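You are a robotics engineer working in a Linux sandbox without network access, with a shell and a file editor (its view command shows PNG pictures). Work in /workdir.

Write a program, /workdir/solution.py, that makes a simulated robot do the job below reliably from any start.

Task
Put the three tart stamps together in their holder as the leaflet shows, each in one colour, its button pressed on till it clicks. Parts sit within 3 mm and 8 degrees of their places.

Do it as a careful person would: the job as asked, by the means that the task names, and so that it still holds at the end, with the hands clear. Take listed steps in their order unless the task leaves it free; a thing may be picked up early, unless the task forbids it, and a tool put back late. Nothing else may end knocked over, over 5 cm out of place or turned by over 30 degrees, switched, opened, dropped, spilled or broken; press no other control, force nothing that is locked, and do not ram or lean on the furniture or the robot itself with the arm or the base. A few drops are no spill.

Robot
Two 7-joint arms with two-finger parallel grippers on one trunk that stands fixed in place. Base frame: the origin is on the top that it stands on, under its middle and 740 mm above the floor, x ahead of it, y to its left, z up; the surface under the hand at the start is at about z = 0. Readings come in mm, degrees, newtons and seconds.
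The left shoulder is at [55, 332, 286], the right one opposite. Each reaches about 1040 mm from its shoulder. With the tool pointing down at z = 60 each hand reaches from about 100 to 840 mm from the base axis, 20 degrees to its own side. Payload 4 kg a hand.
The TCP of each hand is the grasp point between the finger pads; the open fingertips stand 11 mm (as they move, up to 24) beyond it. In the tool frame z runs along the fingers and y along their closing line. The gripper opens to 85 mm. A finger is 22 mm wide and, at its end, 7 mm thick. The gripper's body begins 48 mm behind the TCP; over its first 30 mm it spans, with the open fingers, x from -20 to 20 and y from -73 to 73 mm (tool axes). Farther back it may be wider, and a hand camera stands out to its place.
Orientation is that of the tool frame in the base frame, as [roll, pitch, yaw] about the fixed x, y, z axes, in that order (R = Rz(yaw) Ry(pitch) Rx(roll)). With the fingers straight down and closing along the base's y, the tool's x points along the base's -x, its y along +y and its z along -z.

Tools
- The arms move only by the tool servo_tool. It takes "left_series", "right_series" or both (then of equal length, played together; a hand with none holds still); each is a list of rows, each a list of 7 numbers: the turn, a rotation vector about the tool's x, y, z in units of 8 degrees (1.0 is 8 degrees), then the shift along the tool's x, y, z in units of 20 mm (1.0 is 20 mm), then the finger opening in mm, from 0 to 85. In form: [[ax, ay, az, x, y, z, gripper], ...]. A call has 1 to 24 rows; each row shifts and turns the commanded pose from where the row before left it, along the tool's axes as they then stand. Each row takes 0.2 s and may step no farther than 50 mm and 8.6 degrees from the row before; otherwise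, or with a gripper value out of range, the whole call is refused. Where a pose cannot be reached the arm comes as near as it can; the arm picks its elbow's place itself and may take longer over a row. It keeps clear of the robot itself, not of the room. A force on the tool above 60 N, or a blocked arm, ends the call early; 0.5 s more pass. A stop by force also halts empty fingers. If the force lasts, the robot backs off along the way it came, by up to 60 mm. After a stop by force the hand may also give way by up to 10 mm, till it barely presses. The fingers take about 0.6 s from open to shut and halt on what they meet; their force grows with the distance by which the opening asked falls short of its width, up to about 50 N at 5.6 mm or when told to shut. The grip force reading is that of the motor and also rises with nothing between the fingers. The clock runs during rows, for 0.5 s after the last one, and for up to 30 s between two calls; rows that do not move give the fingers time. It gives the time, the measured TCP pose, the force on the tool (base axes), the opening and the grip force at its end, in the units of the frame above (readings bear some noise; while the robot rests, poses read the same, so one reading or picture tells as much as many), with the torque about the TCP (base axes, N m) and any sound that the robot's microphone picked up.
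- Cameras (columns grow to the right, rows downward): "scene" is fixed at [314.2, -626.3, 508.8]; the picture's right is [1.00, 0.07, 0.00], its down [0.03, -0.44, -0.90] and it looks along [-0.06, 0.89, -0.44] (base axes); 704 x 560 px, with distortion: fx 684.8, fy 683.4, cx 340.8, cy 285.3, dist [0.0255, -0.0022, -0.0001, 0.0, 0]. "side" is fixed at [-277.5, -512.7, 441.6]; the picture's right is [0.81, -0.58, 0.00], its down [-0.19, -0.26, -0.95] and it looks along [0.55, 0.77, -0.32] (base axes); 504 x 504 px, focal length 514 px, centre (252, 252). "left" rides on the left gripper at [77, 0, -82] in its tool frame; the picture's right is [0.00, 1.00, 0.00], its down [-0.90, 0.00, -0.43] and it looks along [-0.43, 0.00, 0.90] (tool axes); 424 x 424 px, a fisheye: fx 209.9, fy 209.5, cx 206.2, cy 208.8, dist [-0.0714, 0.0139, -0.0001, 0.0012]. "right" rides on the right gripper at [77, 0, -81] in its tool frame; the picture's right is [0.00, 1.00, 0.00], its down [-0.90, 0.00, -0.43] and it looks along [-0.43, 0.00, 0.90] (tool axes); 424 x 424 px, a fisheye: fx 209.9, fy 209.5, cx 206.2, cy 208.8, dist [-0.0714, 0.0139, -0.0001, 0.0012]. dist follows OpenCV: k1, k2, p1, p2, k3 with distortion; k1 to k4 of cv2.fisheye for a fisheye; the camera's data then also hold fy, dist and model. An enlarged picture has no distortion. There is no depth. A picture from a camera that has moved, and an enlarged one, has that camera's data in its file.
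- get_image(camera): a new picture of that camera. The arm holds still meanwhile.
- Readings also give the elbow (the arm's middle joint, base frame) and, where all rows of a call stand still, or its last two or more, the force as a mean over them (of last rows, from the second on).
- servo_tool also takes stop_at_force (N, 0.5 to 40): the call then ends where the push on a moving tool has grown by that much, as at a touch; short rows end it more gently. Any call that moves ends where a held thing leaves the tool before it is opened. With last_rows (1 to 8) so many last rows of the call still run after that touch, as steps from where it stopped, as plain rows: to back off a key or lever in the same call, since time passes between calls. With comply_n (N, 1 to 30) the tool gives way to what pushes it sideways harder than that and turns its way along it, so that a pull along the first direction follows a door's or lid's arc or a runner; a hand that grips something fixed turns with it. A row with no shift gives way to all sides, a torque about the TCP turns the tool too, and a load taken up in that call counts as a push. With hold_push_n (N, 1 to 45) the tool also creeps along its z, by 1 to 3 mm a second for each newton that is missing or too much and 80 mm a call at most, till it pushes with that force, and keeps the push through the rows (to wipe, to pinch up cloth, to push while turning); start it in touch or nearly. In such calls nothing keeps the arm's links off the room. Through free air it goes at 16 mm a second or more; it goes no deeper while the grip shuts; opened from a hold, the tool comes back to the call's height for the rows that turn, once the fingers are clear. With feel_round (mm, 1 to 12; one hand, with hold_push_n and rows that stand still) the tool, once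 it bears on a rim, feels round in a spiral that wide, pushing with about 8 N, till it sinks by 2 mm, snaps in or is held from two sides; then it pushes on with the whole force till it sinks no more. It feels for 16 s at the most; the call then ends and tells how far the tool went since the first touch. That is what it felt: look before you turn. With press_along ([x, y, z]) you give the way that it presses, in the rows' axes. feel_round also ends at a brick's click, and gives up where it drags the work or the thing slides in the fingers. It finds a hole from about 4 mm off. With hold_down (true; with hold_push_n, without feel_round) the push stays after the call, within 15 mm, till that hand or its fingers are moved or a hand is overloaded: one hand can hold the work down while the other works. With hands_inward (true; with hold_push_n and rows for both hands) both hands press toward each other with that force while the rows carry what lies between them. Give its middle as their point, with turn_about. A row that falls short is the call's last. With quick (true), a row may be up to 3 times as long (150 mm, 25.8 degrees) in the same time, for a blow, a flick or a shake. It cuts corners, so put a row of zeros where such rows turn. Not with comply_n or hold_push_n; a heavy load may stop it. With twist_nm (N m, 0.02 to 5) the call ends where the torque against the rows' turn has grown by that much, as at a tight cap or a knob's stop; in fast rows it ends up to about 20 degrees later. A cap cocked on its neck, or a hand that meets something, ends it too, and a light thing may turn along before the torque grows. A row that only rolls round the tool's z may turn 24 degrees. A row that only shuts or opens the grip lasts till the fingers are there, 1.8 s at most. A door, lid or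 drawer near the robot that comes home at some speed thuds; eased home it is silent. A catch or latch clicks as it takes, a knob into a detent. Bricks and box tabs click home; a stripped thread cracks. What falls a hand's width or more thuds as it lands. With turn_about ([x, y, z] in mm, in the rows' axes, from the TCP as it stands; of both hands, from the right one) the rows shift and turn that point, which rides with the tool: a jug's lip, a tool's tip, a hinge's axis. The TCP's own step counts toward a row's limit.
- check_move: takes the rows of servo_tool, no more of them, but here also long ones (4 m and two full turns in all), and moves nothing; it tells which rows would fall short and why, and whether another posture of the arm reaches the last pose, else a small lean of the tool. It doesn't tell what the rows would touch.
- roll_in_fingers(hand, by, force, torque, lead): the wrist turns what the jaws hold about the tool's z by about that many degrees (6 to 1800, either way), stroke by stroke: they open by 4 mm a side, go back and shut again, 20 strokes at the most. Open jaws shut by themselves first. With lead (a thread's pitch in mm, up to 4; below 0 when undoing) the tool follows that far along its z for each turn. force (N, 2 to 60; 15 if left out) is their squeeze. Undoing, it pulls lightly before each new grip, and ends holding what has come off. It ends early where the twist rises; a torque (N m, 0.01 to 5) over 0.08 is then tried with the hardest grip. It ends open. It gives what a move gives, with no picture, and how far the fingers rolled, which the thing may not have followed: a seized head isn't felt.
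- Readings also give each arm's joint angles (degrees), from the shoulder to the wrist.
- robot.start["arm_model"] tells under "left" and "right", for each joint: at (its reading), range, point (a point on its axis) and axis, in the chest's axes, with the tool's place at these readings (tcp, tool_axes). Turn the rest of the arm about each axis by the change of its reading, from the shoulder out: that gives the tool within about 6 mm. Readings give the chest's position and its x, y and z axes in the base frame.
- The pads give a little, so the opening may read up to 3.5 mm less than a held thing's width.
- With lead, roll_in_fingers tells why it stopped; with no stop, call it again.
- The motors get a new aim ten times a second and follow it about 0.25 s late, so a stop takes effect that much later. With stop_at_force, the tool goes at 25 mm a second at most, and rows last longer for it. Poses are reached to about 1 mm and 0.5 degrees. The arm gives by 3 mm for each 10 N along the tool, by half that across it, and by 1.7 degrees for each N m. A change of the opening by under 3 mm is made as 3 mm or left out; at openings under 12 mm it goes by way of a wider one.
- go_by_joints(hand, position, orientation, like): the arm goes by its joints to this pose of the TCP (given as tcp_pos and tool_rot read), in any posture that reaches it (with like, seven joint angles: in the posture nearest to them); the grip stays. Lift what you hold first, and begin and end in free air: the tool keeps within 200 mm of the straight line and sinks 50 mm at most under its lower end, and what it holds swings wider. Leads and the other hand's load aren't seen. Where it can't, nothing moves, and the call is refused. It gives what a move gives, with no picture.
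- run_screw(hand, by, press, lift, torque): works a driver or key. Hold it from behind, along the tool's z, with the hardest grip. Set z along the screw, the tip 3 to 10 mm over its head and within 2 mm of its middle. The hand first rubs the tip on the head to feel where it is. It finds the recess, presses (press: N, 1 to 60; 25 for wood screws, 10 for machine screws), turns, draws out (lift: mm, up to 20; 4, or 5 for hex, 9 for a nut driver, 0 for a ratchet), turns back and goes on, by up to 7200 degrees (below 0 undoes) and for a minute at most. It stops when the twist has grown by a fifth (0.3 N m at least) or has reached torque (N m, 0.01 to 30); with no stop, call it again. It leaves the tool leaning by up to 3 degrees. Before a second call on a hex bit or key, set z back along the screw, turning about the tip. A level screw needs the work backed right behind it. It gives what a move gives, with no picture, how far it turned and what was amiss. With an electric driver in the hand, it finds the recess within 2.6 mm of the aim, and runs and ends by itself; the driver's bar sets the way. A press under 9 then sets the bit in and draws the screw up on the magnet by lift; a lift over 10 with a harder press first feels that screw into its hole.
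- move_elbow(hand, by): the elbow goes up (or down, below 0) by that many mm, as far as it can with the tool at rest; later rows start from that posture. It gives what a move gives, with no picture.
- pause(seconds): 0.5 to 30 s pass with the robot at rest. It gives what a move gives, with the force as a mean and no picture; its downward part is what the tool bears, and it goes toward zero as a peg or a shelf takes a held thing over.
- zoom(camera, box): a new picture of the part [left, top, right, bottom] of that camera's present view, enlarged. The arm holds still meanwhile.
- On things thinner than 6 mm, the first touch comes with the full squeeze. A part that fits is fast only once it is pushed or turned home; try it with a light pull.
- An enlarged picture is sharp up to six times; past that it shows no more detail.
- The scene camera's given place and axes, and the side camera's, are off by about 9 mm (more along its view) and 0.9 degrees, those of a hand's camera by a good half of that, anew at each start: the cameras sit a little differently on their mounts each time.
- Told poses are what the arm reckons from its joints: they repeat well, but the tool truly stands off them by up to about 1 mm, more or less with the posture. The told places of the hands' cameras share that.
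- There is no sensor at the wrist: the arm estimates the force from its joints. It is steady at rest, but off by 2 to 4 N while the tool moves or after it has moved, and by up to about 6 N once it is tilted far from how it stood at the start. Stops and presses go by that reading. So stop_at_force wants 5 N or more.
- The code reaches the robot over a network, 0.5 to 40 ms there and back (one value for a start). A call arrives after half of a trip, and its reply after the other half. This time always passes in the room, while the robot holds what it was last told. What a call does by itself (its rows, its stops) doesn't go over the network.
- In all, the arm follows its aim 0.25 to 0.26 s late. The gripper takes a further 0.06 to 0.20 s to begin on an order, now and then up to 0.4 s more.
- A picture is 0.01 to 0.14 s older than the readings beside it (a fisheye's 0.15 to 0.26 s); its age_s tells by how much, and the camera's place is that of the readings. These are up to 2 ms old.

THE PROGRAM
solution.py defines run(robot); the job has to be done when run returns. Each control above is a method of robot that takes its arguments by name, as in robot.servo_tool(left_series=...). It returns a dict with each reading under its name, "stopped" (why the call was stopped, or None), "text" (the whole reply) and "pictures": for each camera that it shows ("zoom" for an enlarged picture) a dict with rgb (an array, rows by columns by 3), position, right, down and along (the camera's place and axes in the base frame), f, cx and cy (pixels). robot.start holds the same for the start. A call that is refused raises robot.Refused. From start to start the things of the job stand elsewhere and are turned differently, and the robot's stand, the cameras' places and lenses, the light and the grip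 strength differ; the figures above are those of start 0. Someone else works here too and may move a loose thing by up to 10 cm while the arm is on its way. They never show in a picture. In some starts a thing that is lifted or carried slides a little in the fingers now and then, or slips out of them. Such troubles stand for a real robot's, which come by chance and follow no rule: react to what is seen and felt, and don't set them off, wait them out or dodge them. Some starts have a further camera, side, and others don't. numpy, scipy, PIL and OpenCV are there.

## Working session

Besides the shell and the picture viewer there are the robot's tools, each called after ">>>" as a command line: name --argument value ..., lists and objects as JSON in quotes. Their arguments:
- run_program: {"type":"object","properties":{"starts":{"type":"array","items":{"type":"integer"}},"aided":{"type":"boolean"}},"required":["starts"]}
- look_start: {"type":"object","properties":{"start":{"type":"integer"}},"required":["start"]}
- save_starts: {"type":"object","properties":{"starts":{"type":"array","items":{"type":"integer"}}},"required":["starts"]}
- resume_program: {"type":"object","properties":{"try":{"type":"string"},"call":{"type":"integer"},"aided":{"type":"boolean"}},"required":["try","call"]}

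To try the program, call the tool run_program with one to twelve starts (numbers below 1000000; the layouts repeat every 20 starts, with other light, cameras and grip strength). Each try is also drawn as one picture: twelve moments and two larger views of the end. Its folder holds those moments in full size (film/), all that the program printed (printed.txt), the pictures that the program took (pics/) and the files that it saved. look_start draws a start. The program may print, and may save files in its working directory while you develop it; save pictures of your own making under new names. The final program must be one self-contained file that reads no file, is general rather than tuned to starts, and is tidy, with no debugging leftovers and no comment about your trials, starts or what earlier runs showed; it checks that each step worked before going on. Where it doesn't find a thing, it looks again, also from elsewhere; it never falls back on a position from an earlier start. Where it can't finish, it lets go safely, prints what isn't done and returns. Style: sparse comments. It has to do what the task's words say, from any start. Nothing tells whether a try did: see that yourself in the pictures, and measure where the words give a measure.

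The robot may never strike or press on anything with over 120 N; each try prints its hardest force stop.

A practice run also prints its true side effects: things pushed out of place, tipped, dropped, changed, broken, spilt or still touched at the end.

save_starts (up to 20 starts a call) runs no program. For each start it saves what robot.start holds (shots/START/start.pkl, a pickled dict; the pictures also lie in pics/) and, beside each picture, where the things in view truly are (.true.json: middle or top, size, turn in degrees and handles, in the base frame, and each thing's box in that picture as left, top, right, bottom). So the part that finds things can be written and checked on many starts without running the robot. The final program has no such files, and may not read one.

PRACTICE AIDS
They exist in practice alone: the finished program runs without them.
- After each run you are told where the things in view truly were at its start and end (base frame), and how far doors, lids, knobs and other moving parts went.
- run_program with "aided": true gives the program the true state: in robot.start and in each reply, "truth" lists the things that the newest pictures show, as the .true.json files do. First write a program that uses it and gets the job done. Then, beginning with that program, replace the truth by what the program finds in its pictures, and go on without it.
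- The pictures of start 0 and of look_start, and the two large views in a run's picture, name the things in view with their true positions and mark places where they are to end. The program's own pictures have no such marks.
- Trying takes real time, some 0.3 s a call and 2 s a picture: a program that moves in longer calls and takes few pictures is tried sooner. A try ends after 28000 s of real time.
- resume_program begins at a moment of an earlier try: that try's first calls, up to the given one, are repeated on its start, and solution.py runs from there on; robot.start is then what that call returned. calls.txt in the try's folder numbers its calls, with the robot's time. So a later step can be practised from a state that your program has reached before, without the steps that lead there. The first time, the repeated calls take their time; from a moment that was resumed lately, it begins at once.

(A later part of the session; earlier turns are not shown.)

View /workdir/tmp/a.png

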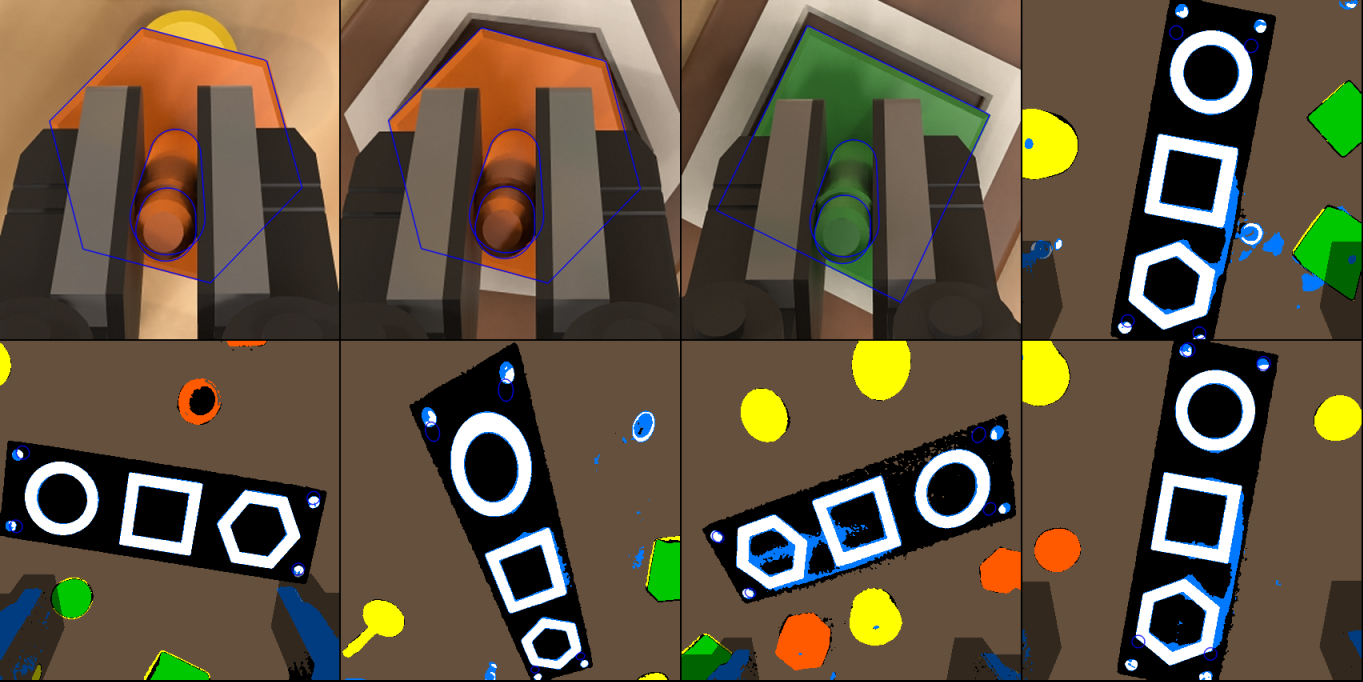

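```bash
cd /workdir && ls && wc -l src/*.py && cat src/a_geometry.py
```

```text
build.sh
clean.py
dev
pics
runs
shots
solution.py
src
start0
tmp
  175 src/a_geometry.py
  515 src/b_vision.py
  132 src/c_arm.py
  673 src/d_job.py
 1495 total
"""Assembles the three tart stamps in their holder, with the right arm and its hand camera."""
from collections import Counter, namedtuple
from functools import cached_property, lru_cache
from itertools import product

import cv2
import numpy as np
from scipy.ndimage import map_coordinates, minimum_filter1d
from scipy.spatial import KDTree
from scipy.spatial.transform import Rotation

# Lengths are in mm, angles in degrees, poses are 4 x 4 matrices.
SIDES = {'yellow': 0, 'green': 4, 'orange': 6, 'steel': 0}
STATIONS = {'yellow': 72, 'green': 0, 'orange': -72}
STEPS = ('plunger', 'shell', 'spring', 'button')

# Bodies are convex and stacked: (has the stamp's shape, profile of (half width, height)).
Kind = namedtuple('Kind', 'bodies width grip_height seat lying_tilt')
KINDS = {
    'plunger': Kind(((True, ((17.8, 0), (17.8, 6.6), (17, 7.4))), (False, ((4, 7.4), (4, 60))),
                     (False, ((3, 60), (3, 67.5), (1.8, 69)))), 8, 43, 12, 104),
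    'shell': Kind(((True, ((21.5, 0), (21.5, 25.3), (20, 26.8))), (False, ((9, 26.8), (9, 34)))), 43, 17, 16, 90),
    'spring': Kind(((False, ((6.3, .5), (6.3, 21.2))), (False, ((5.2, 21.3), (5.2, 21.4)))), 13.6, 13, 50, 90),
    'button': Kind(((False, ((8, 0), (8, 10))), (False, ((14, 10), (14, 18.5), (11.2, 20.5)))), 27.8, 14, 72.5, 75),
}


def rot(axes, angles):
    return Rotation.from_euler(axes, angles, degrees=True).as_matrix()


def frame(position=(0, 0, 0), turn=np.eye(3)):
    pose = np.eye(4)
    pose[:3, :3], pose[:3, 3] = turn, position
    return pose


def nudge(shift, turn=(0, 0, 0)):
    return frame(shift, Rotation.from_rotvec(turn, degrees=True).as_matrix())


def inverse(pose):
    return frame(-pose[:3, 3] @ pose[:3, :3], pose[:3, :3].T)


def apply(pose, points):
    return np.asarray(points, float) @ pose[:3, :3].T + pose[:3, 3]


def raised(pose, by):
    return frame((0, 0, by)) @ pose


def wrapped(angle, period=360):
    return (angle + period / 2) % period - period / 2


def azimuth(vector):
    return np.degrees(np.arctan2(vector[1], vector[0]))


def tool(position, heading, lean):
    """The camera stands toward heading; a lean points the fingers that way too."""
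    return frame(position, rot('z', heading) @ rot('y', -lean) @ np.diag([1., -1, -1]))


def heading_of(pose):
    return wrapped(azimuth(pose[:3, 1]) + 30) + 60


def lean_of(pose):
    return np.degrees(np.arctan2(pose[2, 0], -pose[2, 2]))


def about(point, motion):
    return frame(point) @ motion @ frame(np.negative(point))


def ring(sides, half_width, height):
    angles = (np.arange(sides or 36) + .5) * 2 * np.pi / (sides or 36)
    radius = half_width / np.cos(np.pi / sides) if sides else half_width
    return np.c_[radius * np.cos(angles), radius * np.sin(angles), np.full(len(angles), height)]


def disc(centre, radius, heights):
    return np.vstack([ring(0, radius, height) for height in heights]) + centre * (1, 1, 0)


def corners(low, high):
    return np.array([[x, y, z] for x in (low[0], high[0]) for y in (low[1], high[1]) for z in (low[2], high[2])])


def resampled(line, spacing):
    line = np.array(line, float)
    along = np.r_[0, np.cumsum(np.linalg.norm(np.diff(line, axis=0), axis=1))]
    at = np.union1d(np.arange(0, along[-1], spacing), along)
    return np.stack([np.interp(at, along, column) for column in line.T], 1)


@lru_cache(None)
def bodies_of(kind, colour):
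    return [np.array([ring(SIDES[colour] * shaped, *point) for point in profile])
            for shaped, profile in KINDS[kind].bodies]


@lru_cache(None)
def surface_of(kind, colour):
    points = []
    for shaped, profile in KINDS[kind].bodies:
        for point in resampled([(1, profile[0][1]), *profile, (1, profile[-1][1])], 6):
            loop = ring(SIDES[colour] * shaped, *point)
            points.append(resampled([*loop, loop[0]], 5) if len(loop) < 36 else loop[::2 if point[0] > 5 else 6])
    return np.vstack(points)


FRAMES = [np.vstack([ring(SIDES[colour], 26, z) for z in (12, 16)]) + [0, y, 0] for colour, y in STATIONS.items()]
SCREWS = [ring(0, 4.5, 13) + (x, y, 0) for x in (-26, 26) for y in (-102.5, 102.5)]
BOARD = corners((-36, -112.5, 0), (36, 112.5, 12))


class Part:
    def __init__(self, kind, colour, pose, score=1.):
        self.kind, self.colour, self.pose, self.score = kind, colour, pose, score
        self.bodies = bodies_of(kind, colour)
        self.solids = [body.reshape(-1, 3) for body in self.bodies]
        self.height = self.bodies[-1][-1, 0, 2]

    def __str__(self):
        return f'{self.colour} {self.kind}'

    def at(self, pose, score=1.):
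        return Part(self.kind, self.colour, pose, score)

    @property
    def placed(self):
        return [apply(self.pose, solid) for solid in self.solids]

    @property
    def points(self):
        return np.vstack(self.placed)

    @property
    def middle(self):
        return apply(self.pose, (0, 0, self.height / 2))

    @property
    def axis(self):
        return self.pose[:3, 2]

    @property
    def tilt(self):
        return np.degrees(np.arccos(np.clip(self.axis[2], -1, 1)))

    @property
    def grip_point(self):
        return apply(self.pose, (0, 0, KINDS[self.kind].grip_height))

    @property
    def sides(self):
        return SIDES[self.colour] if self.kind in ('plunger', 'shell') else 0


def fingertip(opening):
    return np.interp(opening, (0, 14, 27, 43, 60, 85), (24.3, 24.3, 23.7, 22.2, 19.2, 11.2))


def hand_boxes(opening):
    """The hand as boxes (low corner, high corner) in the tool frame."""
    tip, half = fingertip(opening), opening / 2
    finger = np.array([[(-11, half, tip - 15), (11, half + 8, tip)], [(-11, half, tip - 40), (11, half + 18, tip - 11)],
                       [(-15, half, -50), (15, min(half + 32, 73), tip - 36)]])
    other = np.sort(finger * (1, -1, 1), axis=1)
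    body = [[(-20, -73, -88), (20, 73, -45)], [(-38, -38, -145), (38, 38, -88)], [(-54, -22, -118), (-28, 22, -78)],
            [(30, -17, -118), (99, 17, -78)], [(30, -46, -162), (80, 46, -118)], [(-46, -46, -356), (46, 46, -145)]]
    return np.concatenate([finger, other, body])
```

```bash
cd /workdir && cat src/b_vision.py
```

```text
class Eye:
    """The hand camera: its place on the tool, and what is learnt of its error and colour cast."""

    def __init__(self, picture, tool_pose):
        self.lens = picture
        self.mount = inverse(tool_pose) @ self.place(picture)
        self.error = np.eye(4)
        self.gains = np.ones(3)

    @staticmethod
    def place(picture):
        axes = np.c_[picture['right'], picture['down'], picture['along']]
        return frame(picture['position'], Rotation.from_matrix(axes).as_matrix())

    def box(self, tool_pose, points):
        seen = apply(inverse(tool_pose @ self.mount @ self.error), points)
        off_axis = np.hypot(seen[:, 0], seen[:, 1]) + 1e-9
        angle = np.arctan2(off_axis, seen[:, 2])
        angle = angle * np.polyval([*self.lens['dist'][::-1], 1], angle ** 2)
        pixels = seen[:, :2] * (angle / off_axis)[:, None] * self.lens['f'] + (self.lens['cx'], self.lens['cy'])
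        centre, half = (pixels.max(0) + pixels.min(0)) / 2, np.maximum(np.ptp(pixels, axis=0) / 2, 30)
        return np.clip([*centre - half, *centre + half], 0, len(self.lens['rgb'])).astype(int).tolist()

    def balance(self, shots):
        """Scales the colours so that the table's wood has its usual one."""
        grid = np.mgrid[100:420:6, -100:380:6, 0:1].reshape(3, -1).T
        colours = np.vstack([shot.sample(shot.rgb, grid)[shot.sees(grid)] for shot in shots]) + 1.
        self.gains = np.array([1.22, 1, .73]) / np.median(colours / colours[:, 1:2], 0)


class Shot:
    """An enlarged picture of the hand camera."""

    def __init__(self, picture, eye, opening):
        self.picture, self.rgb, self.eye, self.opening = picture, picture['rgb'], eye, opening
        self.focal, self.centre = picture['f'], np.array([picture['cx'], picture['cy']])
        self.told = eye.place(picture)
        self.tool = self.told @ inverse(eye.mount)
        self.size = np.array(self.rgb.shape[1::-1])

    def again(self):
        """The same shot, read anew with what the eye has learnt since."""
        return Shot(self.picture, self.eye, self.opening)

    def coarse(self, step):
        picture = {**self.picture, 'rgb': self.rgb[::step, ::step]}
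        return Shot({**picture, **{key: picture[key] / step for key in ('f', 'cx', 'cy')}}, self.eye, self.opening)

    @property
    def camera(self):
        return self.told @ self.eye.error

    def pixels(self, seen):
        return seen[..., :2] / np.maximum(seen[..., 2:], 1) * self.focal + self.centre

    def project(self, points):
        return self.pixels(apply(inverse(self.camera), points))

    def scale(self, point):
        return self.focal / apply(inverse(self.camera), point)[2]

    def ray(self, pixel):
        ray = self.camera[:3, :3] @ np.r_[(pixel - self.centre) / self.focal, 1]
        return ray / np.linalg.norm(ray)

    def on_level(self, pixel, height):
        ray = self.ray(pixel)
        return self.camera[:3, 3] + ray * (height - self.camera[2, 3]) / min(ray[2], -.05)

    def inside(self, pixels, margin=0):
        return ((pixels >= margin) & (pixels <= self.size - 1 - margin)).all(-1)

    def lookup(self, image, pixels):
        at = np.clip(np.round(pixels), 0, self.size - 1).astype(int)
        return image[at[..., 1], at[..., 0]]

    def sample(self, image, points):
        return self.lookup(image, self.project(points))

    def sees(self, points):
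        pixels = self.project(points)
        return self.inside(pixels) & ~self.lookup(self.hand, pixels)

    def silhouette(self, solids, grow=0):
        mask = np.zeros(self.rgb.shape[:2], np.uint8)
        for solid in solids:
            hull = cv2.convexHull(np.round(np.clip(self.project(solid), -2e4, 2e4) * 8).astype(np.int32))
            cv2.fillConvexPoly(mask, hull, 1, shift=3)
        return grown(mask, grow)

    @cached_property
    def hand(self):
        boxes = hand_boxes(self.opening)[:7]
        return self.silhouette([apply(self.tool, corners(low - 1.5, high + 1.5)) for low, high in boxes])

    @cached_property
    def smooth(self):
        return cv2.GaussianBlur(self.rgb.astype(np.float32), (0, 0), .8) * self.eye.gains

    @cached_property
    def saturation(self):
        return np.ptp(self.smooth, axis=2) / (self.smooth.max(2) + 1)

    @cached_property
    def tones(self):
        """The picture with its colours stressed, for finding edges."""
        image = np.sqrt(cv2.GaussianBlur(self.rgb.astype(np.float32), (0, 0), 1.1) + 8)
        grey = image.mean(2, keepdims=True)
        return grey + 2.5 * (image - grey)

    @cached_property
    def masks(self):
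        red, green, blue = self.smooth.transpose(2, 0, 1)
        hue = np.degrees(np.arctan2(3 ** .5 * (green - blue), 2 * red - green - blue))
        value, chroma, saturation = self.smooth.max(2), np.ptp(self.smooth, axis=2), self.saturation
        masks = {
            'yellow': (hue > 40.5) & (hue < 66) & (saturation > .4) & (value > 35),
            'green': (hue > 78) & (hue < 165) & (saturation > .2) & (value > 20),
            'orange': (hue > 5) & (hue < 26.5) & ((saturation > .58) | (chroma > 98)) & (value > 35),
            'wood': (hue > 26.5) & (hue < 42) & (saturation > .26) & (saturation < .6) & (value > 35),
            'white': (saturation < .2) & (value > .8 * np.median(value)),
        }
        coloured = masks['yellow'] | masks['green'] | masks['orange']
        glare = (hue > 24) & (hue < 44) & (saturation > .16) & (value > 1.15 * np.median(value))
        masks['wood'] = (masks['wood'] | glare) & ~coloured
        grey = min(.27, .68 * np.median(saturation[masks['wood']])) if masks['wood'].any() else .27
        masks['steel'] = ((saturation < grey) | (value < 35)) & ~coloured
        return masks


def grown(mask, by):
    disc = cv2.getStructuringElement(cv2.MORPH_ELLIPSE, (2 * int(round(abs(by))) + 1,) * 2)
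    return (cv2.dilate if by > 0 else cv2.erode)(mask.astype(np.uint8), disc) > 0


def filled_in(mask):
    rims = cv2.findContours(mask.astype(np.uint8), cv2.RETR_EXTERNAL, cv2.CHAIN_APPROX_SIMPLE)[0]
    return cv2.fillPoly(np.zeros(mask.shape, np.uint8), rims, 1) > 0


def hull_of(mask):
    hull = np.zeros(mask.shape, np.uint8)
    if mask.any():
        cv2.fillConvexPoly(hull, cv2.convexHull(cv2.findNonZero(mask.astype(np.uint8))), 1)
    return hull > 0


def centroid(mask):
    moments = cv2.moments(mask.astype(np.uint8), True)
    return np.array([moments['m10'], moments['m01']]) / max(moments['m00'], 1)


def overlap(first, second):
    return (first & second).sum() / max((first | second).sum(), 1)


def distance_field(mask):
    mask = mask.astype(np.uint8)
    return np.where(mask, .5 - cv2.distanceTransform(mask, cv2.DIST_L2, 0),
                    cv2.distanceTransform(1 - mask, cv2.DIST_L2, 0) - .5)


def beyond(spots, pixels):
    """How far each spot lies outside the hull of pixels."""
    hull = cv2.convexHull(pixels.reshape(-1, 2).astype(np.float32))[:, 0]
    sides = np.roll(hull, -1, 0) - hull
    normals = sides[:, ::-1] * (1, -1) / (np.linalg.norm(sides, axis=1)[:, None] + 1e-9)
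    return ((spots[:, None] - hull) * normals).sum(2).max(1)


def outline(shot, solids, pose, hidden):
    """Points of the solids that lie on their visible outline, with the solids at pose before the camera."""
    flat = [shot.pixels(apply(pose, solid)).astype(np.float32) for solid in solids]
    hulls = [cv2.convexHull(pixels, returnPoints=False).ravel() for pixels in flat]
    found = []
    for solid, pixels, hull in zip(solids, flat, hulls):
        loop = np.r_[hull, hull[0]]
        along = np.r_[0, np.cumsum(np.linalg.norm(np.diff(pixels[loop], axis=0), axis=1))]
        at = np.arange(0, along[-1], max(2, along[-1] / 150))
        points = np.stack([np.interp(at, along, column) for column in solid[loop].T], 1)
        spots = shot.pixels(apply(pose, points))
        keep = shot.inside(spots, 2) & ~shot.lookup(hidden, spots)
        for other in flat:
            if other is not pixels:
                keep &= beyond(spots, other) > 1
        found.append(points[keep])
    return np.vstack(found)


def fit(solids, place, spread, views, reach=8):
    """Fits the solids' outline to masks. place(x, shot) gives their pose before the camera, spread the
    likely size of each x, and a view is (shot, mask, hidden). Gives x and the share of outline that agrees."""
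    fields = [distance_field(mask) for _, mask, _ in views]
    spread = np.r_[spread, .4]
    x = np.zeros(len(spread))

    def misses(x, outlines):
        return np.concatenate([
            map_coordinates(field, shot.pixels(apply(place(x[:-1], shot), points)).T[::-1], order=1, mode='nearest')
            for (shot, _, _), field, points in zip(views, fields, outlines)]) - x[-1]

    for scale in np.geomspace(reach, 1.5, 7):
        outlines = [outline(shot, solids, place(x[:-1], shot), hidden) for shot, _, hidden in views]
        if sum(map(len, outlines)) < 12:
            return x[:-1], 0.
        for _ in range(2):
            miss = misses(x, outlines)
            slopes = np.stack([(misses(x + step, outlines) - miss) / .05 for step in np.eye(len(x)) * .05], 1)
            weighted = slopes.T / (1 + (miss / scale) ** 2) ** 2 / (2 * scale ** 2)
            x = x - np.linalg.solve(weighted @ slopes + np.diag(spread ** -2.), weighted @ miss + x / spread ** 2)
    shot = views[0][0]
    allowed = max(1.3, .5 * shot.focal / place(x[:-1], shot)[2, 3])
    return x[:-1], float(np.mean(np.abs(misses(x, outlines)) < allowed))


def creases(shot, bodies, pose, hidden):
    """Points on the visible edges of the bodies, and the way that the edge runs at each."""
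    eye, found = inverse(pose)[:3, 3], []
    for body in bodies:
        after = np.roll(body, -1, 1)
        facing = (np.cross(after[:-1] - body[:-1], body[1:] - body[:-1]) * (eye - body[:-1])).sum(2) > 0
        faces = np.r_[body[:1, :, 2] > eye[2], facing, body[-1:, :, 2] < eye[2]]
        level, beside = faces[:-1] | faces[1:], np.roll(facing, 1, 1)
        upright = facing | beside if body.shape[1] < 9 else facing ^ beside
        starts, ends = np.r_[body[level], body[:-1][upright]], np.r_[after[level], body[1:][upright]]
        lengths = np.linalg.norm(shot.pixels(apply(pose, ends)) - shot.pixels(apply(pose, starts)), axis=1)
        counts = 1 + np.minimum(lengths, 600).astype(int) // 4
        shares = np.concatenate([(np.arange(count) + .5) / count for count in counts])
        ways = np.repeat(ends - starts, counts, 0)
        points = np.repeat(starts, counts, 0) + shares[:, None] * ways
        spots = shot.pixels(apply(pose, points))
        keep = shot.inside(spots, 3) & ~shot.lookup(hidden, spots)
        for other in bodies:
            low, high = other[[0, -1], 0, 2]
            if other is not body and (eye[2] > low if low > body[0, 0, 2] else eye[2] < high):
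                keep &= beyond(spots, shot.pixels(apply(pose, other))) > -.5
        found.append(np.c_[points, ways / np.linalg.norm(ways, axis=1)[:, None]][keep])
    return np.hsplit(np.vstack(found), 2)


def edges_across(shot, spots, normals, reach):
    """Where the picture has edges along each normal, and how distinct they are."""
    offsets = np.arange(-reach - 5, reach + 6)
    lines = (spots[:, None] + offsets[:, None] * normals[:, None]).astype(np.float32)
    colours = cv2.remap(shot.tones, lines, None, cv2.INTER_LINEAR, borderMode=cv2.BORDER_REPLICATE)
    change = np.linalg.norm(colours[:, 2:] - colours[:, :-2], axis=2)
    before, here, after = change[:, :-2], change[:, 1:-1], change[:, 2:]
    peak = (here > before) & (here >= after)
    places = offsets[2:-2] + peak * .5 * (before - after) / np.minimum(before - 2 * here + after, -1e-6)
    return places, peak * here ** 2 / (here ** 2 + .8 ** 2)


def polish(bodies, place, spread, shot, hidden, reach, x=None):
    """Fits the bodies' edges to the picture's, as fit does with masks; the first two x are searched through."""
    spread = np.array(spread, float)
    x = np.zeros(len(spread)) if x is None else x
    for reach in (int(reach), 3):
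        points, ways = creases(shot, bodies, place(x, shot), hidden)
        if len(points) < 20:
            return x, 0.
        spots = shot.pixels(apply(place(x, shot), points))
        normals = (shot.pixels(apply(place(x, shot), points + .1 * ways)) - spots)[:, ::-1] * (1, -1)
        normals /= np.linalg.norm(normals, axis=1)[:, None] + 1e-9
        slopes = np.stack([((shot.pixels(apply(place(x + step, shot), points)) - spots) * normals).sum(1) / .05
                           for step in np.eye(len(x)) * .05], 1)
        places, strength = edges_across(shot, spots, normals, reach)
        trials = np.mgrid[-reach:reach + 1:1.5, -reach:reach + 1:1.5].reshape(2, -1).T / np.abs(slopes[:, :2]).max(0)
        columns = np.clip(np.round(trials @ slopes[:, :2].T).astype(int) + reach + 3, 0, 2 * reach + 6)
        widened = cv2.GaussianBlur(strength, (7, 1), 1.5)
        move = np.zeros(len(x))
        move[:2] = trials[widened[np.arange(len(points)), columns].sum(1).argmax()]
        for width in (2.5, 2, 1.5, 1, 1, 1.5):
            weights = strength * np.exp(-((places - (slopes @ move)[:, None]) / width) ** 2 / 2)
            targets = (weights * places).sum(1) / (weights.sum(1) + 1e-9)
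            weighted = slopes.T * weights.max(1) / (3 * width ** 2)
            move = np.linalg.solve(weighted @ slopes + np.diag(spread ** -2), weighted @ targets - x / spread ** 2)
        x = x + move
    return x, float(weights.max(1).mean())


def find_holder(shots):
    """Matches the three white frames against the shots, laid flat at the frames' height."""
    pitch, start = 2, np.array([0, -200])
    grid = np.mgrid[start[0]:600:pitch, start[1]:500:pitch, 16:17].transpose(1, 2, 3, 0)[:, :, 0]
    seen = np.array([shot.sees(grid) for shot in shots])
    white = np.array([shot.sample(shot.masks['white'], grid) for shot in shots])
    plan = ((white & seen).sum(0) / np.maximum(seen.sum(0), 1)).astype(np.float32)
    best = (0, None)
    for yaw in range(-180, 180, 4):
        pattern = np.zeros((121, 121), np.float32)
        for colour, y in STATIONS.items():
            loop = (ring(SIDES[colour], 22.3, 0) + [0, y, 0]) @ rot('z', yaw).T
            cv2.polylines(pattern, [np.round((loop[:, 1::-1] / pitch + 60) * 8).astype(np.int32)], True, 1, 3, shift=3)
        near = grown(pattern > 0, 5) & (pattern == 0)
        pattern = pattern / pattern.sum() - (near / near.sum()).astype(np.float32)
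        _, score, _, (column, row) = cv2.minMaxLoc(cv2.filter2D(plan, -1, pattern, borderType=cv2.BORDER_CONSTANT))
        if score > best[0]:
            best = (score, frame(grid[row, column] * (1, 1, 0), rot('z', yaw)))
    return best[1] if best[0] > .35 else None


def slid(part, x):
    """The part's pose after a slide and a turn on its support."""
    return about(part.middle, nudge((x[0], x[1], 0), (0, 0, x[2]))) @ part.pose


def find_ring(shot, spring, reach):
    """The upright spring near its place, known by its grey top ring."""
    offsets = np.mgrid[-reach:reach:.4, -reach:reach:.4, 0:1].reshape(3, -1).T
    inner, outer = (shot.sample(shot.saturation, offsets[:, None] + apply(spring.pose, ring(0, radius, spring.height)))
                    for radius in (5.7, 7.3))
    scores = (np.clip((outer - inner) / .12, -1, 1) * (inner < .25) + .3 * (outer - inner)).mean(1)
    return spring.at(frame(offsets[scores.argmax()]) @ spring.pose, min(scores.max(), 1))


def roughly(part, shot, mask, hidden):
    x, _ = fit(part.solids, lambda x, shot: inverse(shot.camera) @ slid(part, x), (4, 4, 10), [(shot, mask, hidden)],
               3 * shot.scale(part.middle) + 2)
    return part.at(slid(part, x))


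def measured(part, shot, hidden=False):
    """The part where a close shot shows it, near its place; its score is 0 if it is not there."""
    hidden, mask, scale = shot.hand | hidden, shot.masks[part.colour], shot.scale(part.middle)
    if part.kind == 'spring' and part.tilt < 10:
        part = find_ring(shot, part, 10)
        there, starts, reach = part.score > .55, [part], 1
    else:
        starts, reach = [part] if part.kind == 'spring' else [part, roughly(part, shot, mask, hidden)], 3.5
        drawn = shot.silhouette(starts[-1].placed) & ~hidden
        there = min(2.5 * (mask & drawn).sum(), (hull_of(mask & drawn) & drawn).sum()) > .65 * drawn.sum()
    found = []
    for start in starts:
        x, score = polish(part.bodies, lambda x, shot: inverse(shot.camera) @ slid(start, x), (3, 3, 3), shot, hidden,
                          reach * scale)
        found.append(part.at(slid(start, x), score * there))
    return max(found, key=lambda part: part.score)


def tilted(part, shot):
    """The part, leaning on its foot in whichever way fits the shot best."""
    def pose(x):
        return about(part.pose[:3, 3], nudge((x[0], x[1], .3 * np.hypot(x[3], x[4])), (x[3], x[4], x[2]))) @ part.pose

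    starts = [np.zeros(5)] + [np.r_[0, 0, 0, 6 * rot('z', way)[:2, 0]] for way in range(0, 360, 15)]
    fits = [polish(part.bodies, lambda x, shot: inverse(shot.camera) @ pose(x), (3, 3, 5, 6, 6), shot, shot.hand, 8, x)
            for x in starts]
    x, score = max(fits, key=lambda found: found[1] - .004 * np.hypot(*found[0][3:]))
    return part.at(pose(x), score)


def in_fingers(held, shot, search):
    """The held part, in the tool frame, moved between the pads until it fits the shot."""
    down = -shot.tool[2, :3]
    across = np.cross((0, 1, 0), down)

    def pose(x):
        slide = nudge(x[0] * down + (0, x[1], 0) + x[2] * across, (0, x[3], 0))
        return about(held.grip_point, slide) @ held.pose @ nudge((0, 0, 0), (0, 0, x[4]))

    def place(x, shot):
        return inverse(shot.camera) @ shot.tool @ pose(x)

    spread, starts = (8, .7, .7, 5, 8), [np.zeros(5)]
    if search:
        turns = [(pitch, 0) for pitch in (-7, 0, 7)]
        if held.kind == 'plunger' and held.sides:
            turns += [(0, yaw) for yaw in (-18, -12, -6, 6, 12, 18)]
        starts += [np.array([drop, 0., 0, *turn]) for drop in range(-3, 16, 2) for turn in turns]
    fits = [polish(held.bodies, place, spread, shot, shot.hand, 10, x) for x in starts]
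    x, score = max(fits, key=lambda found: found[1] - .04 * (found is not fits[0]))
    return held.at(pose(x), score)


def blobs(shot, colour, known=False, ground=False):
    """Patches of a colour, as big as a part, that lie whole in the shot with mostly wood or ground round them."""
    mask = shot.masks[colour] & ~shot.hand & ~np.asarray(known)
    if colour == 'steel':
        mask = grown(grown(mask, 2), -2)
    count, labels, stats, centres = cv2.connectedComponentsWithStats(mask.astype(np.uint8))
    for label in range(1, count):
        scale = shot.scale(shot.on_level(centres[label], 12))
        if 50 < stats[label, cv2.CC_STAT_AREA] / scale ** 2 < (600 if colour == 'steel' else 4500):
            blob = labels == label
            around = grown(blob, 6 * scale) & ~grown(blob, 3 * scale)
            if shot.inside(np.argwhere(blob)[:, ::-1], 1).all() \
                    and (shot.masks['wood'] | ground)[around].sum() > .4 * around.sum():
                yield blob, around


def find_parts(shot):
    """Parts that stand upright on the wood."""
    found = []
    for colour in SIDES:
        for blob, around in blobs(shot, colour):
            inside, wood = shot.rgb[blob, 0], np.median(shot.rgb[around, 0])
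            if colour != 'steel' or np.percentile(inside, 20) < .8 * wood and np.median(inside) < 1.05 * wood:
                found.append(best_match(shot, blob, colour))
    return [part for part in found if part.score > (.65 if part.kind == 'spring' else .75)]


def best_match(shot, blob, colour):
    filled = hull_of(blob) if colour == 'steel' else filled_in(blob)
    spot, matches = shot.on_level(centroid(filled), 12), []
    for kind in ('spring',) if colour == 'steel' else ('plunger', 'shell', 'button'):
        guesses = []
        sides = Part(kind, colour, None).sides
        for yaw in np.arange(0, 360 / sides, 15) if sides else (0,):
            part = Part(kind, colour, frame(spot * (1, 1, 0), rot('z', yaw)))
            part.pose = frame(spot - shot.on_level(centroid(shot.silhouette(part.placed)), 12)) @ part.pose
            guesses.append((overlap(shot.silhouette(part.placed), filled), part))
        score, part = max(guesses, key=lambda guess: guess[0])
        if score > .5:
            part = roughly(part, shot, filled, shot.hand)
        part.score = overlap(shot.silhouette(part.placed), filled)
        if kind == 'spring' and shot.scale(part.middle) > 1.8:
            part = find_ring(shot, part, 10)
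        if kind == 'button':
            part.score -= 3 * (filled & ~blob).sum() / filled.sum()
        matches.append(part)
    return max(matches, key=lambda part: part.score)


def triangulate(views, masks):
    across = [np.eye(3) - np.outer(ray, ray) for ray in (view[0].ray(centroid(mask)) for view, mask in zip(views, masks))]
    return np.linalg.lstsq(sum(across), sum(each @ view[0].camera[:3, 3] for each, view in zip(across, views)))[0]


def stray_view(shot, colour, spot, alike, others):
    """(shot, mask, hidden) of the unknown thing of that colour at spot; alike are known solids of the same colour."""
    scale = shot.scale(spot)
    hidden = shot.hand | shot.silhouette(alike, 1.5 * scale)
    mask = grown(grown(shot.masks[colour] & ~hidden, -.3 * scale), .3 * scale)
    if colour == 'steel':
        mask &= shot.silhouette([disc(spot, 22, (0, spot[2] + 12))])
    _, labels = cv2.connectedComponents(grown(mask, (2.5 if colour == 'steel' else 1) * scale).astype(np.uint8))
    near = labels[mask & shot.silhouette([disc(spot, 20, (0, spot[2] + 25))])]
    mask &= labels == (np.bincount(near).argmax() if len(near) else -1)
    mask = hull_of(mask) if colour == 'steel' else filled_in(grown(grown(mask, 1.5 * scale), -1.5 * scale))
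    nearer = [solid for solid in others if shot.scale(solid.max(0)) > scale]
    return shot, mask, hidden | shot.silhouette(nearer) & ~mask


def locate(part, views):
    """The part in whatever pose fits several close views of it best."""
    small = [(shot.coarse(4), mask[::4, ::4], hidden[::4, ::4]) for shot, mask, hidden in views]
    spot = triangulate(small, [mask for _, mask, _ in small])

    def drawn(part, views):
        return [shot.silhouette(part.placed) & ~hidden for shot, _, hidden in views]

    def rated(part, views):
        fits = [overlap(image, mask & ~hidden) for image, (_, mask, hidden) in zip(drawn(part, views), views)]
        return part.at(part.pose, np.mean(fits) - .02 * max(0, -2 - part.points[:, 2].min()))

    guesses = []
    for tilt in range(0, 91 if part.kind == 'spring' else 181, 15):
        ways = np.linspace(0, 360, max(1, round(20 * np.sin(np.radians(tilt)))), endpoint=False)
        for way, roll in product(ways, range(0, 360 // (part.sides or 360), 30 if tilt % 180 else 15)):
            guess = part.at(frame(spot, rot('ZYZ', (way, tilt, roll))) @ frame((0, 0, -part.height / 2)))
            guesses.append(rated(part.at(frame(spot - triangulate(small, drawn(guess, small))) @ guess.pose), small))
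    found = []
    for _ in range(6):
        guess = max(guesses, key=lambda guess: guess.score)
        guesses = [other for other in guesses if other.axis @ guess.axis < .85] or guesses

        def place(x, shot):
            return inverse(shot.camera) @ about(guess.middle, nudge(x[:3], x[3:])) @ guess.pose

        x, _ = fit(part.solids, place, (5, 5, 5, 15, 15, 15), views, 12)
        guess = rated(part.at(views[0][0].camera @ place(x, views[0][0])), views)
        edges = [polish(part.bodies, place, (1, 1, 1, 2, 2, 2), shot, shot.hand, 4)[1] for shot, _, _ in views]
        found.append((guess.score + .5 * np.mean(edges), guess))
    return max(found, key=lambda pair: pair[0])[1]


def calibrate(eye, holder, shots):
    """Finds the camera's error and the holder's pose together, from several views of its frames."""
    def poses(x):
        return eye.error @ nudge(x[:3], x[3:6]), holder @ nudge((x[6], x[7], 0), (0, 0, x[8]))

    def place(x, shot):
        error, pose = poses(x)
        return inverse(shot.told @ error) @ pose

    views = [(shot, filled_in(shot.masks['white'] & shot.silhouette([apply(holder, BOARD)], 30)), shot.hand)
             for shot in shots]
    x, score = fit(FRAMES, place, (4, 4, 4, .6, .6, .6, 10, 10, 3), views, 30)
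    eye.error, holder = poses(x)
    return holder, score


def find_clutter(shots, known):
    """Points on whatever stands on the table besides the known solids: space is free where wood shows through it."""
    levels = np.r_[2:62:8, 70:430:20]
    grid = np.mgrid[-180:780:8, -420:680:8].transpose(1, 2, 0)
    clear = []
    for shot in shots:
        mask = grown((shot.masks['wood'] | shot.silhouette(known, 6)) & ~grown(shot.hand, 3), -3)
        _, labels, stats, _ = cv2.connectedComponentsWithStats(mask.astype(np.uint8))
        clear.append(grown(mask & (stats[labels, cv2.CC_STAT_AREA] > 5000), 4))
    solid = np.ones(grid.shape[:2], bool)
    points = []
    for level in levels:
        spots = np.c_[grid[solid], np.full(solid.sum(), level)]
        free = np.zeros(len(spots), bool)
        for shot, mask in zip(shots, clear):
            pixels = shot.project(spots)
            free |= shot.inside(pixels) & shot.lookup(mask, pixels)
        solid[solid] = ~free
        skin = solid & ~grown(solid, -1)
        points.append(np.c_[grid[skin], np.full(skin.sum(), level + 4)])
    return np.vstack(points)
```

```bash
cd /workdir && cat src/c_arm.py && cat dev/tail.py && cat dev/sum.py && cat build.sh
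```

```text
class Trouble(Exception):
    """A step did not work; the job goes on from a fresh look."""


class Arm:
    """The right arm. aim is the pose last commanded, from which the next rows start."""

    def __init__(self, robot):
        self.robot, self.reading = robot, robot.start
        self.aim, self.opening, self.snapped = self.pose, 85., False
        self.eye = Eye(robot.start['pictures']['right'], self.pose)
        self.shoulder = np.add(robot.start['chest position'], robot.start['arm_model']['right']['point'][1])

    @property
    def pose(self):
        return frame(self.reading['right_tcp_pos'], rot('xyz', self.reading['right_tool_rot']))

    @property
    def width(self):
        return self.reading['right_width']

    @property
    def force(self):
        return np.array(self.reading['right_contact_force'])

    def rows(self, poses):
        steps = [inverse(before) @ after for before, after in zip([self.aim, *poses], poses)]
        return [[*(Rotation.from_matrix(step[:3, :3]).as_rotvec(degrees=True) / 8).tolist(),
                 *(step[:3, 3] / 20).tolist(), float(self.opening)] for step in steps]

    def reaches(self, goals):
        try:
            reply = self.robot.check_move(right_series=self.rows(path([self.aim, *goals], 1000, 60)))
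        except self.robot.Refused:
            return False
        return 'fall short' not in reply['text']

    def play(self, poses, **options):
        self.reading = self.robot.servo_tool(right_series=self.rows(poses), **options)
        self.aim = poses[-1]
        self.snapped |= any('snap' in line or 'click' in line for line in self.reading['text'].splitlines()
                            if line.startswith('heard'))
        if 'left the tool' in (self.reading['stopped'] or ''):
            self.aim = self.pose
            raise Trouble('the part slipped from the fingers')

    def move(self, *goals, step=35, rest=0):
        poses = path([self.aim, *goals], step, 8)
        poses += [poses[-1] if poses else self.aim] * rest
        for first in range(0, len(poses), 24):
            self.play(poses[first:first + 24])
            if self.reading['stopped'] or 'out of reach' in self.reading['text']:
                self.aim = self.pose
                raise Trouble(self.reading['stopped'] or 'a pose was out of reach')

    def settle(self, goal, point, step=12):
        """Goes to goal and corrects what is left of the error at point, which is in the tool frame."""
        self.move(goal, step=step, rest=3)
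        for _ in range(3):
            miss = apply(goal, point) - apply(self.pose, point)
            if np.hypot(*miss[:2]) < .35 and abs(miss[2]) < .8:
                break
            self.aim = frame(-miss) @ goal
            self.move(goal, rest=3)

    def lower(self, goal, step=4, force=8):
        """Goes down to goal until something is felt, and tells whether it was."""
        poses = path([self.aim, goal], step, 8)
        for first in range(0, len(poses), 24):
            self.play(poses[first:first + 24], stop_at_force=force)
            if self.reading['stopped']:
                self.aim = raised(goal, self.pose[2, 3] - goal[2, 3])
                return True
        return False

    def grip(self, opening):
        self.opening = min(opening, 85.)
        self.move(rest=4)

    def shoot(self, points):
        reply = self.robot.zoom(camera='right', box=self.eye.box(self.pose, points))
        return Shot(reply['pictures']['zoom'], self.eye, self.width)

    def strain(self, pose):
        """How awkward a pose is for the arm; infinite where it is not worth trying."""
        wrist = apply(pose, (0, 0, -310)) - self.shoulder
        reach, turn = np.linalg.norm(wrist), abs(wrapped(heading_of(pose) - azimuth(wrist)))
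        if not 250 < reach < 718 or turn > 125:
            return np.inf
        dip = np.arccos((314 ** 2 + reach ** 2 - 420 ** 2) / (2 * 314 * reach)) - np.arcsin(wrist[2] / reach)
        forearm = rot('z', azimuth(wrist)) @ (np.cos(dip), 0, -np.sin(dip))
        bend = np.degrees(np.arccos(forearm @ pose[:3, 2]))
        if bend > 114:
            return np.inf
        return max(0, reach - 660) / 3 + max(0, turn - 70) / 4 + max(0, bend - 95) + max(0, 25 - bend)


def path(goals, step, turn):
    """Poses from goal to goal, turning the way round that keeps the wrist within its range."""
    poses = []
    for start, end in zip(goals, goals[1:]):
        first, last = heading_of(start), heading_of(end)
        base = rot('z', -first) @ start[:3, :3]
        rest = Rotation.from_matrix(base.T @ rot('z', -last) @ end[:3, :3]).as_rotvec(degrees=True)
        shift = end[:3, 3] - start[:3, 3]
        count = int(np.ceil(max(np.linalg.norm(shift) / step, (abs(last - first) + np.linalg.norm(rest)) / turn) - 1e-6))
        for share in np.arange(1, count + 1) / max(count, 1):
            poses.append(frame(start[:3, 3] + share * shift, rot('z', first + share * (last - first)) @ base)
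                         @ nudge((0, 0, 0), share * rest))
    return poses


def park_left(robot):
    """Raises the left arm over its own base, clear of the work and of the wall beside it."""
    model = robot.start['arm_model']['left']
    chest = frame(robot.start['chest position'], np.transpose(robot.start['chest axes']))
    for posture in ((0, -15, 0, 65, 0, 35), (0, -5, 0, 75, 0, 45), (0, 0, 0, 50, 0, 20)):
        angles = [*posture, model['at'][6]]
        pose = frame(model['tcp'], np.transpose(model['tool_axes']))
        for axis, point, change in list(zip(model['axis'], model['point'], np.subtract(angles, model['at'])))[::-1]:
            pose = nudge(point, np.multiply(axis, change)) @ frame(np.negative(point)) @ pose
        pose = chest @ pose
        try:
            reply = robot.go_by_joints(hand='left', position=pose[:3, 3].tolist(), like=angles, orientation=Rotation
                                       .from_matrix(pose[:3, :3]).as_euler('xyz', degrees=True).tolist())
        except robot.Refused:
            continue
        if not reply['stopped']:
            return True
    return False


# ---- development tail ----
import pickle, sys, time as _time
np.set_printoptions(precision=2, suppress=True, linewidth=170)
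_log = open('log.txt', 'w')
_print = print
def print(*a, **k):
    _print(*a, **k, file=_log); _log.flush()
    if not str(a[0]).startswith(' '): _print(*a, **k)
_count = [0]; _calls = [0]; _truth = {}
def _wrap(cls, name, after):
    old = getattr(cls, name)
    def new(self, *a, **k):
        out = old(self, *a, **k); after(self, out, *a, **k); return out
    setattr(cls, name, new)
class _Robot:
    def __init__(s, r): s._r = r; s.start = r.start; s.Refused = r.Refused; s.last = r.start
    def __getattr__(s, n):
        def call(**k):
            _calls[0] += 1
            out = getattr(s._r, n)(**k); s.last = out
            if n == 'check_move':
                if 'fall short' in out['text']: print('      check:', out['text'][:170].replace('\n', ' '))
            elif n != 'zoom':
                extra = [l for l in out['text'].split('\n') if not l.startswith(('left_', 'right_', 'chest', 'time', 'right joints', 'left joints', 'hardest', 'stops so', 'truth', 'head pan'))]
                if extra and 'as much as was asked' not in str(extra): print('      !! call', _calls[0], out.get('time'), str(extra)[:260])
                if out['right_elbow'][2] < 380: print('      !! low elbow', out['right_elbow'], out['right_joint angles'])
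            job = _JOB[0]
            if job is None or 'right_tcp_pos' not in out: return out
            T = frame(out['right_tcp_pos'], rot('xyz', out['right_tool_rot']))
            for t in out.get('truth') or []:
                if 'stamp' not in t['name'] or 'leaflet' in t['name']: continue
                c = np.array(t['centre']); rel = apply(inverse(T), c)
                if job.held and job.held.kind in t['name'] and np.linalg.norm(rel) < 45 and ('spring' in t['name'] or job.held.colour in t['name']):
                    v = np.r_[rel - job.held.middle, t['tilt'] / 2]
                    if np.abs(v - _truth.get('held', 0)).max() > 2.4 and out['right_width'] < KINDS[job.held.kind].width + 3:
                        print('      ** in hand off by', v[:3].round(1), 'tilt', t['tilt'], 'call', _calls[0], 'tcp', T[:3, 3].round(), 'w', out['right_width']); _truth['held'] = v
                    continue
                old = _truth.setdefault(t['name'], [])
                v = np.r_[c, t['tilt'] / 2]
                if not any(np.abs(v - o).max() < 2.5 for o in old):
                    kind = t['name'].split()[-1]
                    home = job.holder is not None and t['tilt'] < 3 and any(np.abs(c - Part(kind, 'green', job.seat(kind, k)).middle).max() < 2.5 for k in STATIONS)
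                    if len(old) >= (3 if 'spring' in t['name'] else 1) and not home: print('      truth', t['name'], t['centre'], t['yaw'], t['tilt'], 'call', _calls[0], 'tcp', T[:3, 3].round())
                    old.append(v)
            if not job.held: _truth['held'] = 0
            return out
        return call
def _shot(arm, shot, points):
    who = sys._getframe(2).f_code.co_name; who = sys._getframe(3).f_code.co_name if who in ('hold_shot', 'station_shot', 'look_about') else who; job = _JOB[0]
    name = '%03d_%s' % (_count[0], who); _count[0] += 1
    P = lambda p: (p.kind, p.colour, p.pose)
    d = dict(picture=shot.picture, opening=shot.opening, mount=arm.eye.mount, error=arm.eye.error, gains=arm.eye.gains, holder=job.holder, call=_calls[0],
             loose=[P(p) for p in job.loose], stamps={c: [P(p) for p in s] for c, s in job.stamps.items()}, held=job.held and P(job.held), basis=job.basis and P(job.basis), missing=job.missing and P(job.missing), truth=arm.robot.last.get('truth'))
    if who == 'examine': f = sys._getframe(2).f_locals; d.update(spot=f['spot'], wanted=P(f['wanted']))
    pickle.dump(d, open(name + '.pkl', 'wb'))
_wrap(Arm, 'shoot', _shot)
_JOB = [None]
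_wrap(Job, '__init__', lambda job, out, robot: _JOB.__setitem__(0, job))
_wrap(Job, 'get_bearings', lambda job, out: (print('  holder', job.holder[:2, 3], round(azimuth(job.holder[:3, 0]), 2), 'eye', job.arm.eye.error[:3, 3], Rotation.from_matrix(job.arm.eye.error[:3, :3]).as_rotvec(degrees=True)),
      print('  stock', [(str(p), p.pose[:2, 3].round().tolist(), round(float(p.score), 2)) for p in job.loose], len(job.clutter)), len(job.loose) != 12 and print('  !! parts found', len(job.loose))))
_wrap(Job, 'plan', lambda job, out, part, placings, seat=None, rough=False: print(f'  == {part} call {_calls[0]} shot {_count[0]} at', part.middle, 'seat' if seat is not None else 'ROUGH' if rough else 'RIGHT', out and 'heading %.0f -> %.0f lean %.0f -> %.0f z %.0f' % (heading_of(out.grasp), heading_of(out.place), lean_of(out.grasp), lean_of(out.place), out.grasp[2, 3])))
_measured = measured
def measured(part, *a):
    out = _measured(part, *a); who = sys._getframe(1).f_code.co_name
    if who in ('take',): print('   ', who, '%s %.1f %.2f' % (out.pose[:2, 3], azimuth(out.pose[:3, 0]), out.score))
    return out
_wrap(Arm, 'settle', lambda arm, out, goal, point, **k: print('    settle', apply(arm.pose, point) - apply(goal, point), 'call', _calls[0]))
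_wrap(Job, 'confirm', lambda job, out, part: print('    confirm', '%s %.1f %.2f' % (out.middle, azimuth(out.pose[:3, 0]), out.score)))
_run = run
def run(robot):
    t = _time.time()
    _run(_Robot(robot))
    print('real s', round(_time.time() - t), 'calls', _calls[0], 'shots', _count[0])
import sys,re,glob
for D in [d for p in sys.argv[1:] for d in sorted(glob.glob('/workdir/runs/'+p))]:
    print('#',D.split('/')[-1]); cur=None; rows=[]
    for l in open(D+'/log.txt'):
        l=l.rstrip(); t=l.strip()
        if t.startswith('=='):
            m=re.match(r'== (\w)\w* (\w\w)\w* call (\d+) shot (\d+) at (\[.*?\]) (.*)',t)
            cur=[f'{m[1]}{m[2]} c{m[3]} s{m[4]} '+re.sub(r'heading | -> |lean ',lambda k:{'heading ':'h',' -> ':'>','lean ':'l'}[k[0]],m[6])]; rows.append(cur)
        elif cur is None:
            if t.startswith(('!!','check','Not')): rows.append([t[:150]])
        elif t.startswith('touch'): cur.append('t%.1f'%float(t.split()[2]))
        elif t.startswith('hold'):
            v=t.split(']')[1].split()
            if float(v[0])>1.2 or float(v[2])<.42: cur.append(re.sub(r'\s+',' ',t))
        elif t.startswith(('take','confirm','study','sight','placed')):
            if float(t.split()[-1])<.42 or t.startswith(('sight','placed')) and max(abs(float(x)) for x in t.split('[')[1].split(']')[0].split())>1.5: cur.append(re.sub(r'\s+',' ',t))
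        elif t.startswith('press'):
            if t.endswith('True'): cur.append('snap %s N'%t.split(']')[1].split()[-1])
        elif t.startswith(('settle','stock','real')) or 'heard: snap' in t or 'head pan' in t: pass
        else: cur.append(re.sub(r'\s+',' ',t)[:170])
    quiet=[]
    for r in rows:
        if all(re.match(r't-?\d|snap',x) for x in r[1:]) and 1<len(r)<7: quiet.append(r[0].split()[0]+':'+','.join(x.replace('snap ','').replace(' ','') for x in r[1:]))
        else: print('  ',' | '.join(r))
    print('   ok',' '.join(quiet))
#!/bin/sh
cd /workdir && cat src/a_geometry.py src/b_vision.py src/c_arm.py src/d_job.py > clean.py && cp clean.py solution.py
[ "$1" = clean ] || cat dev/tail.py >> solution.py
[ "$1" = drops ] && cat dev/drops.py >> solution.py
python3 -c "import ast;ast.parse(open('/workdir/solution.py').read())"
```

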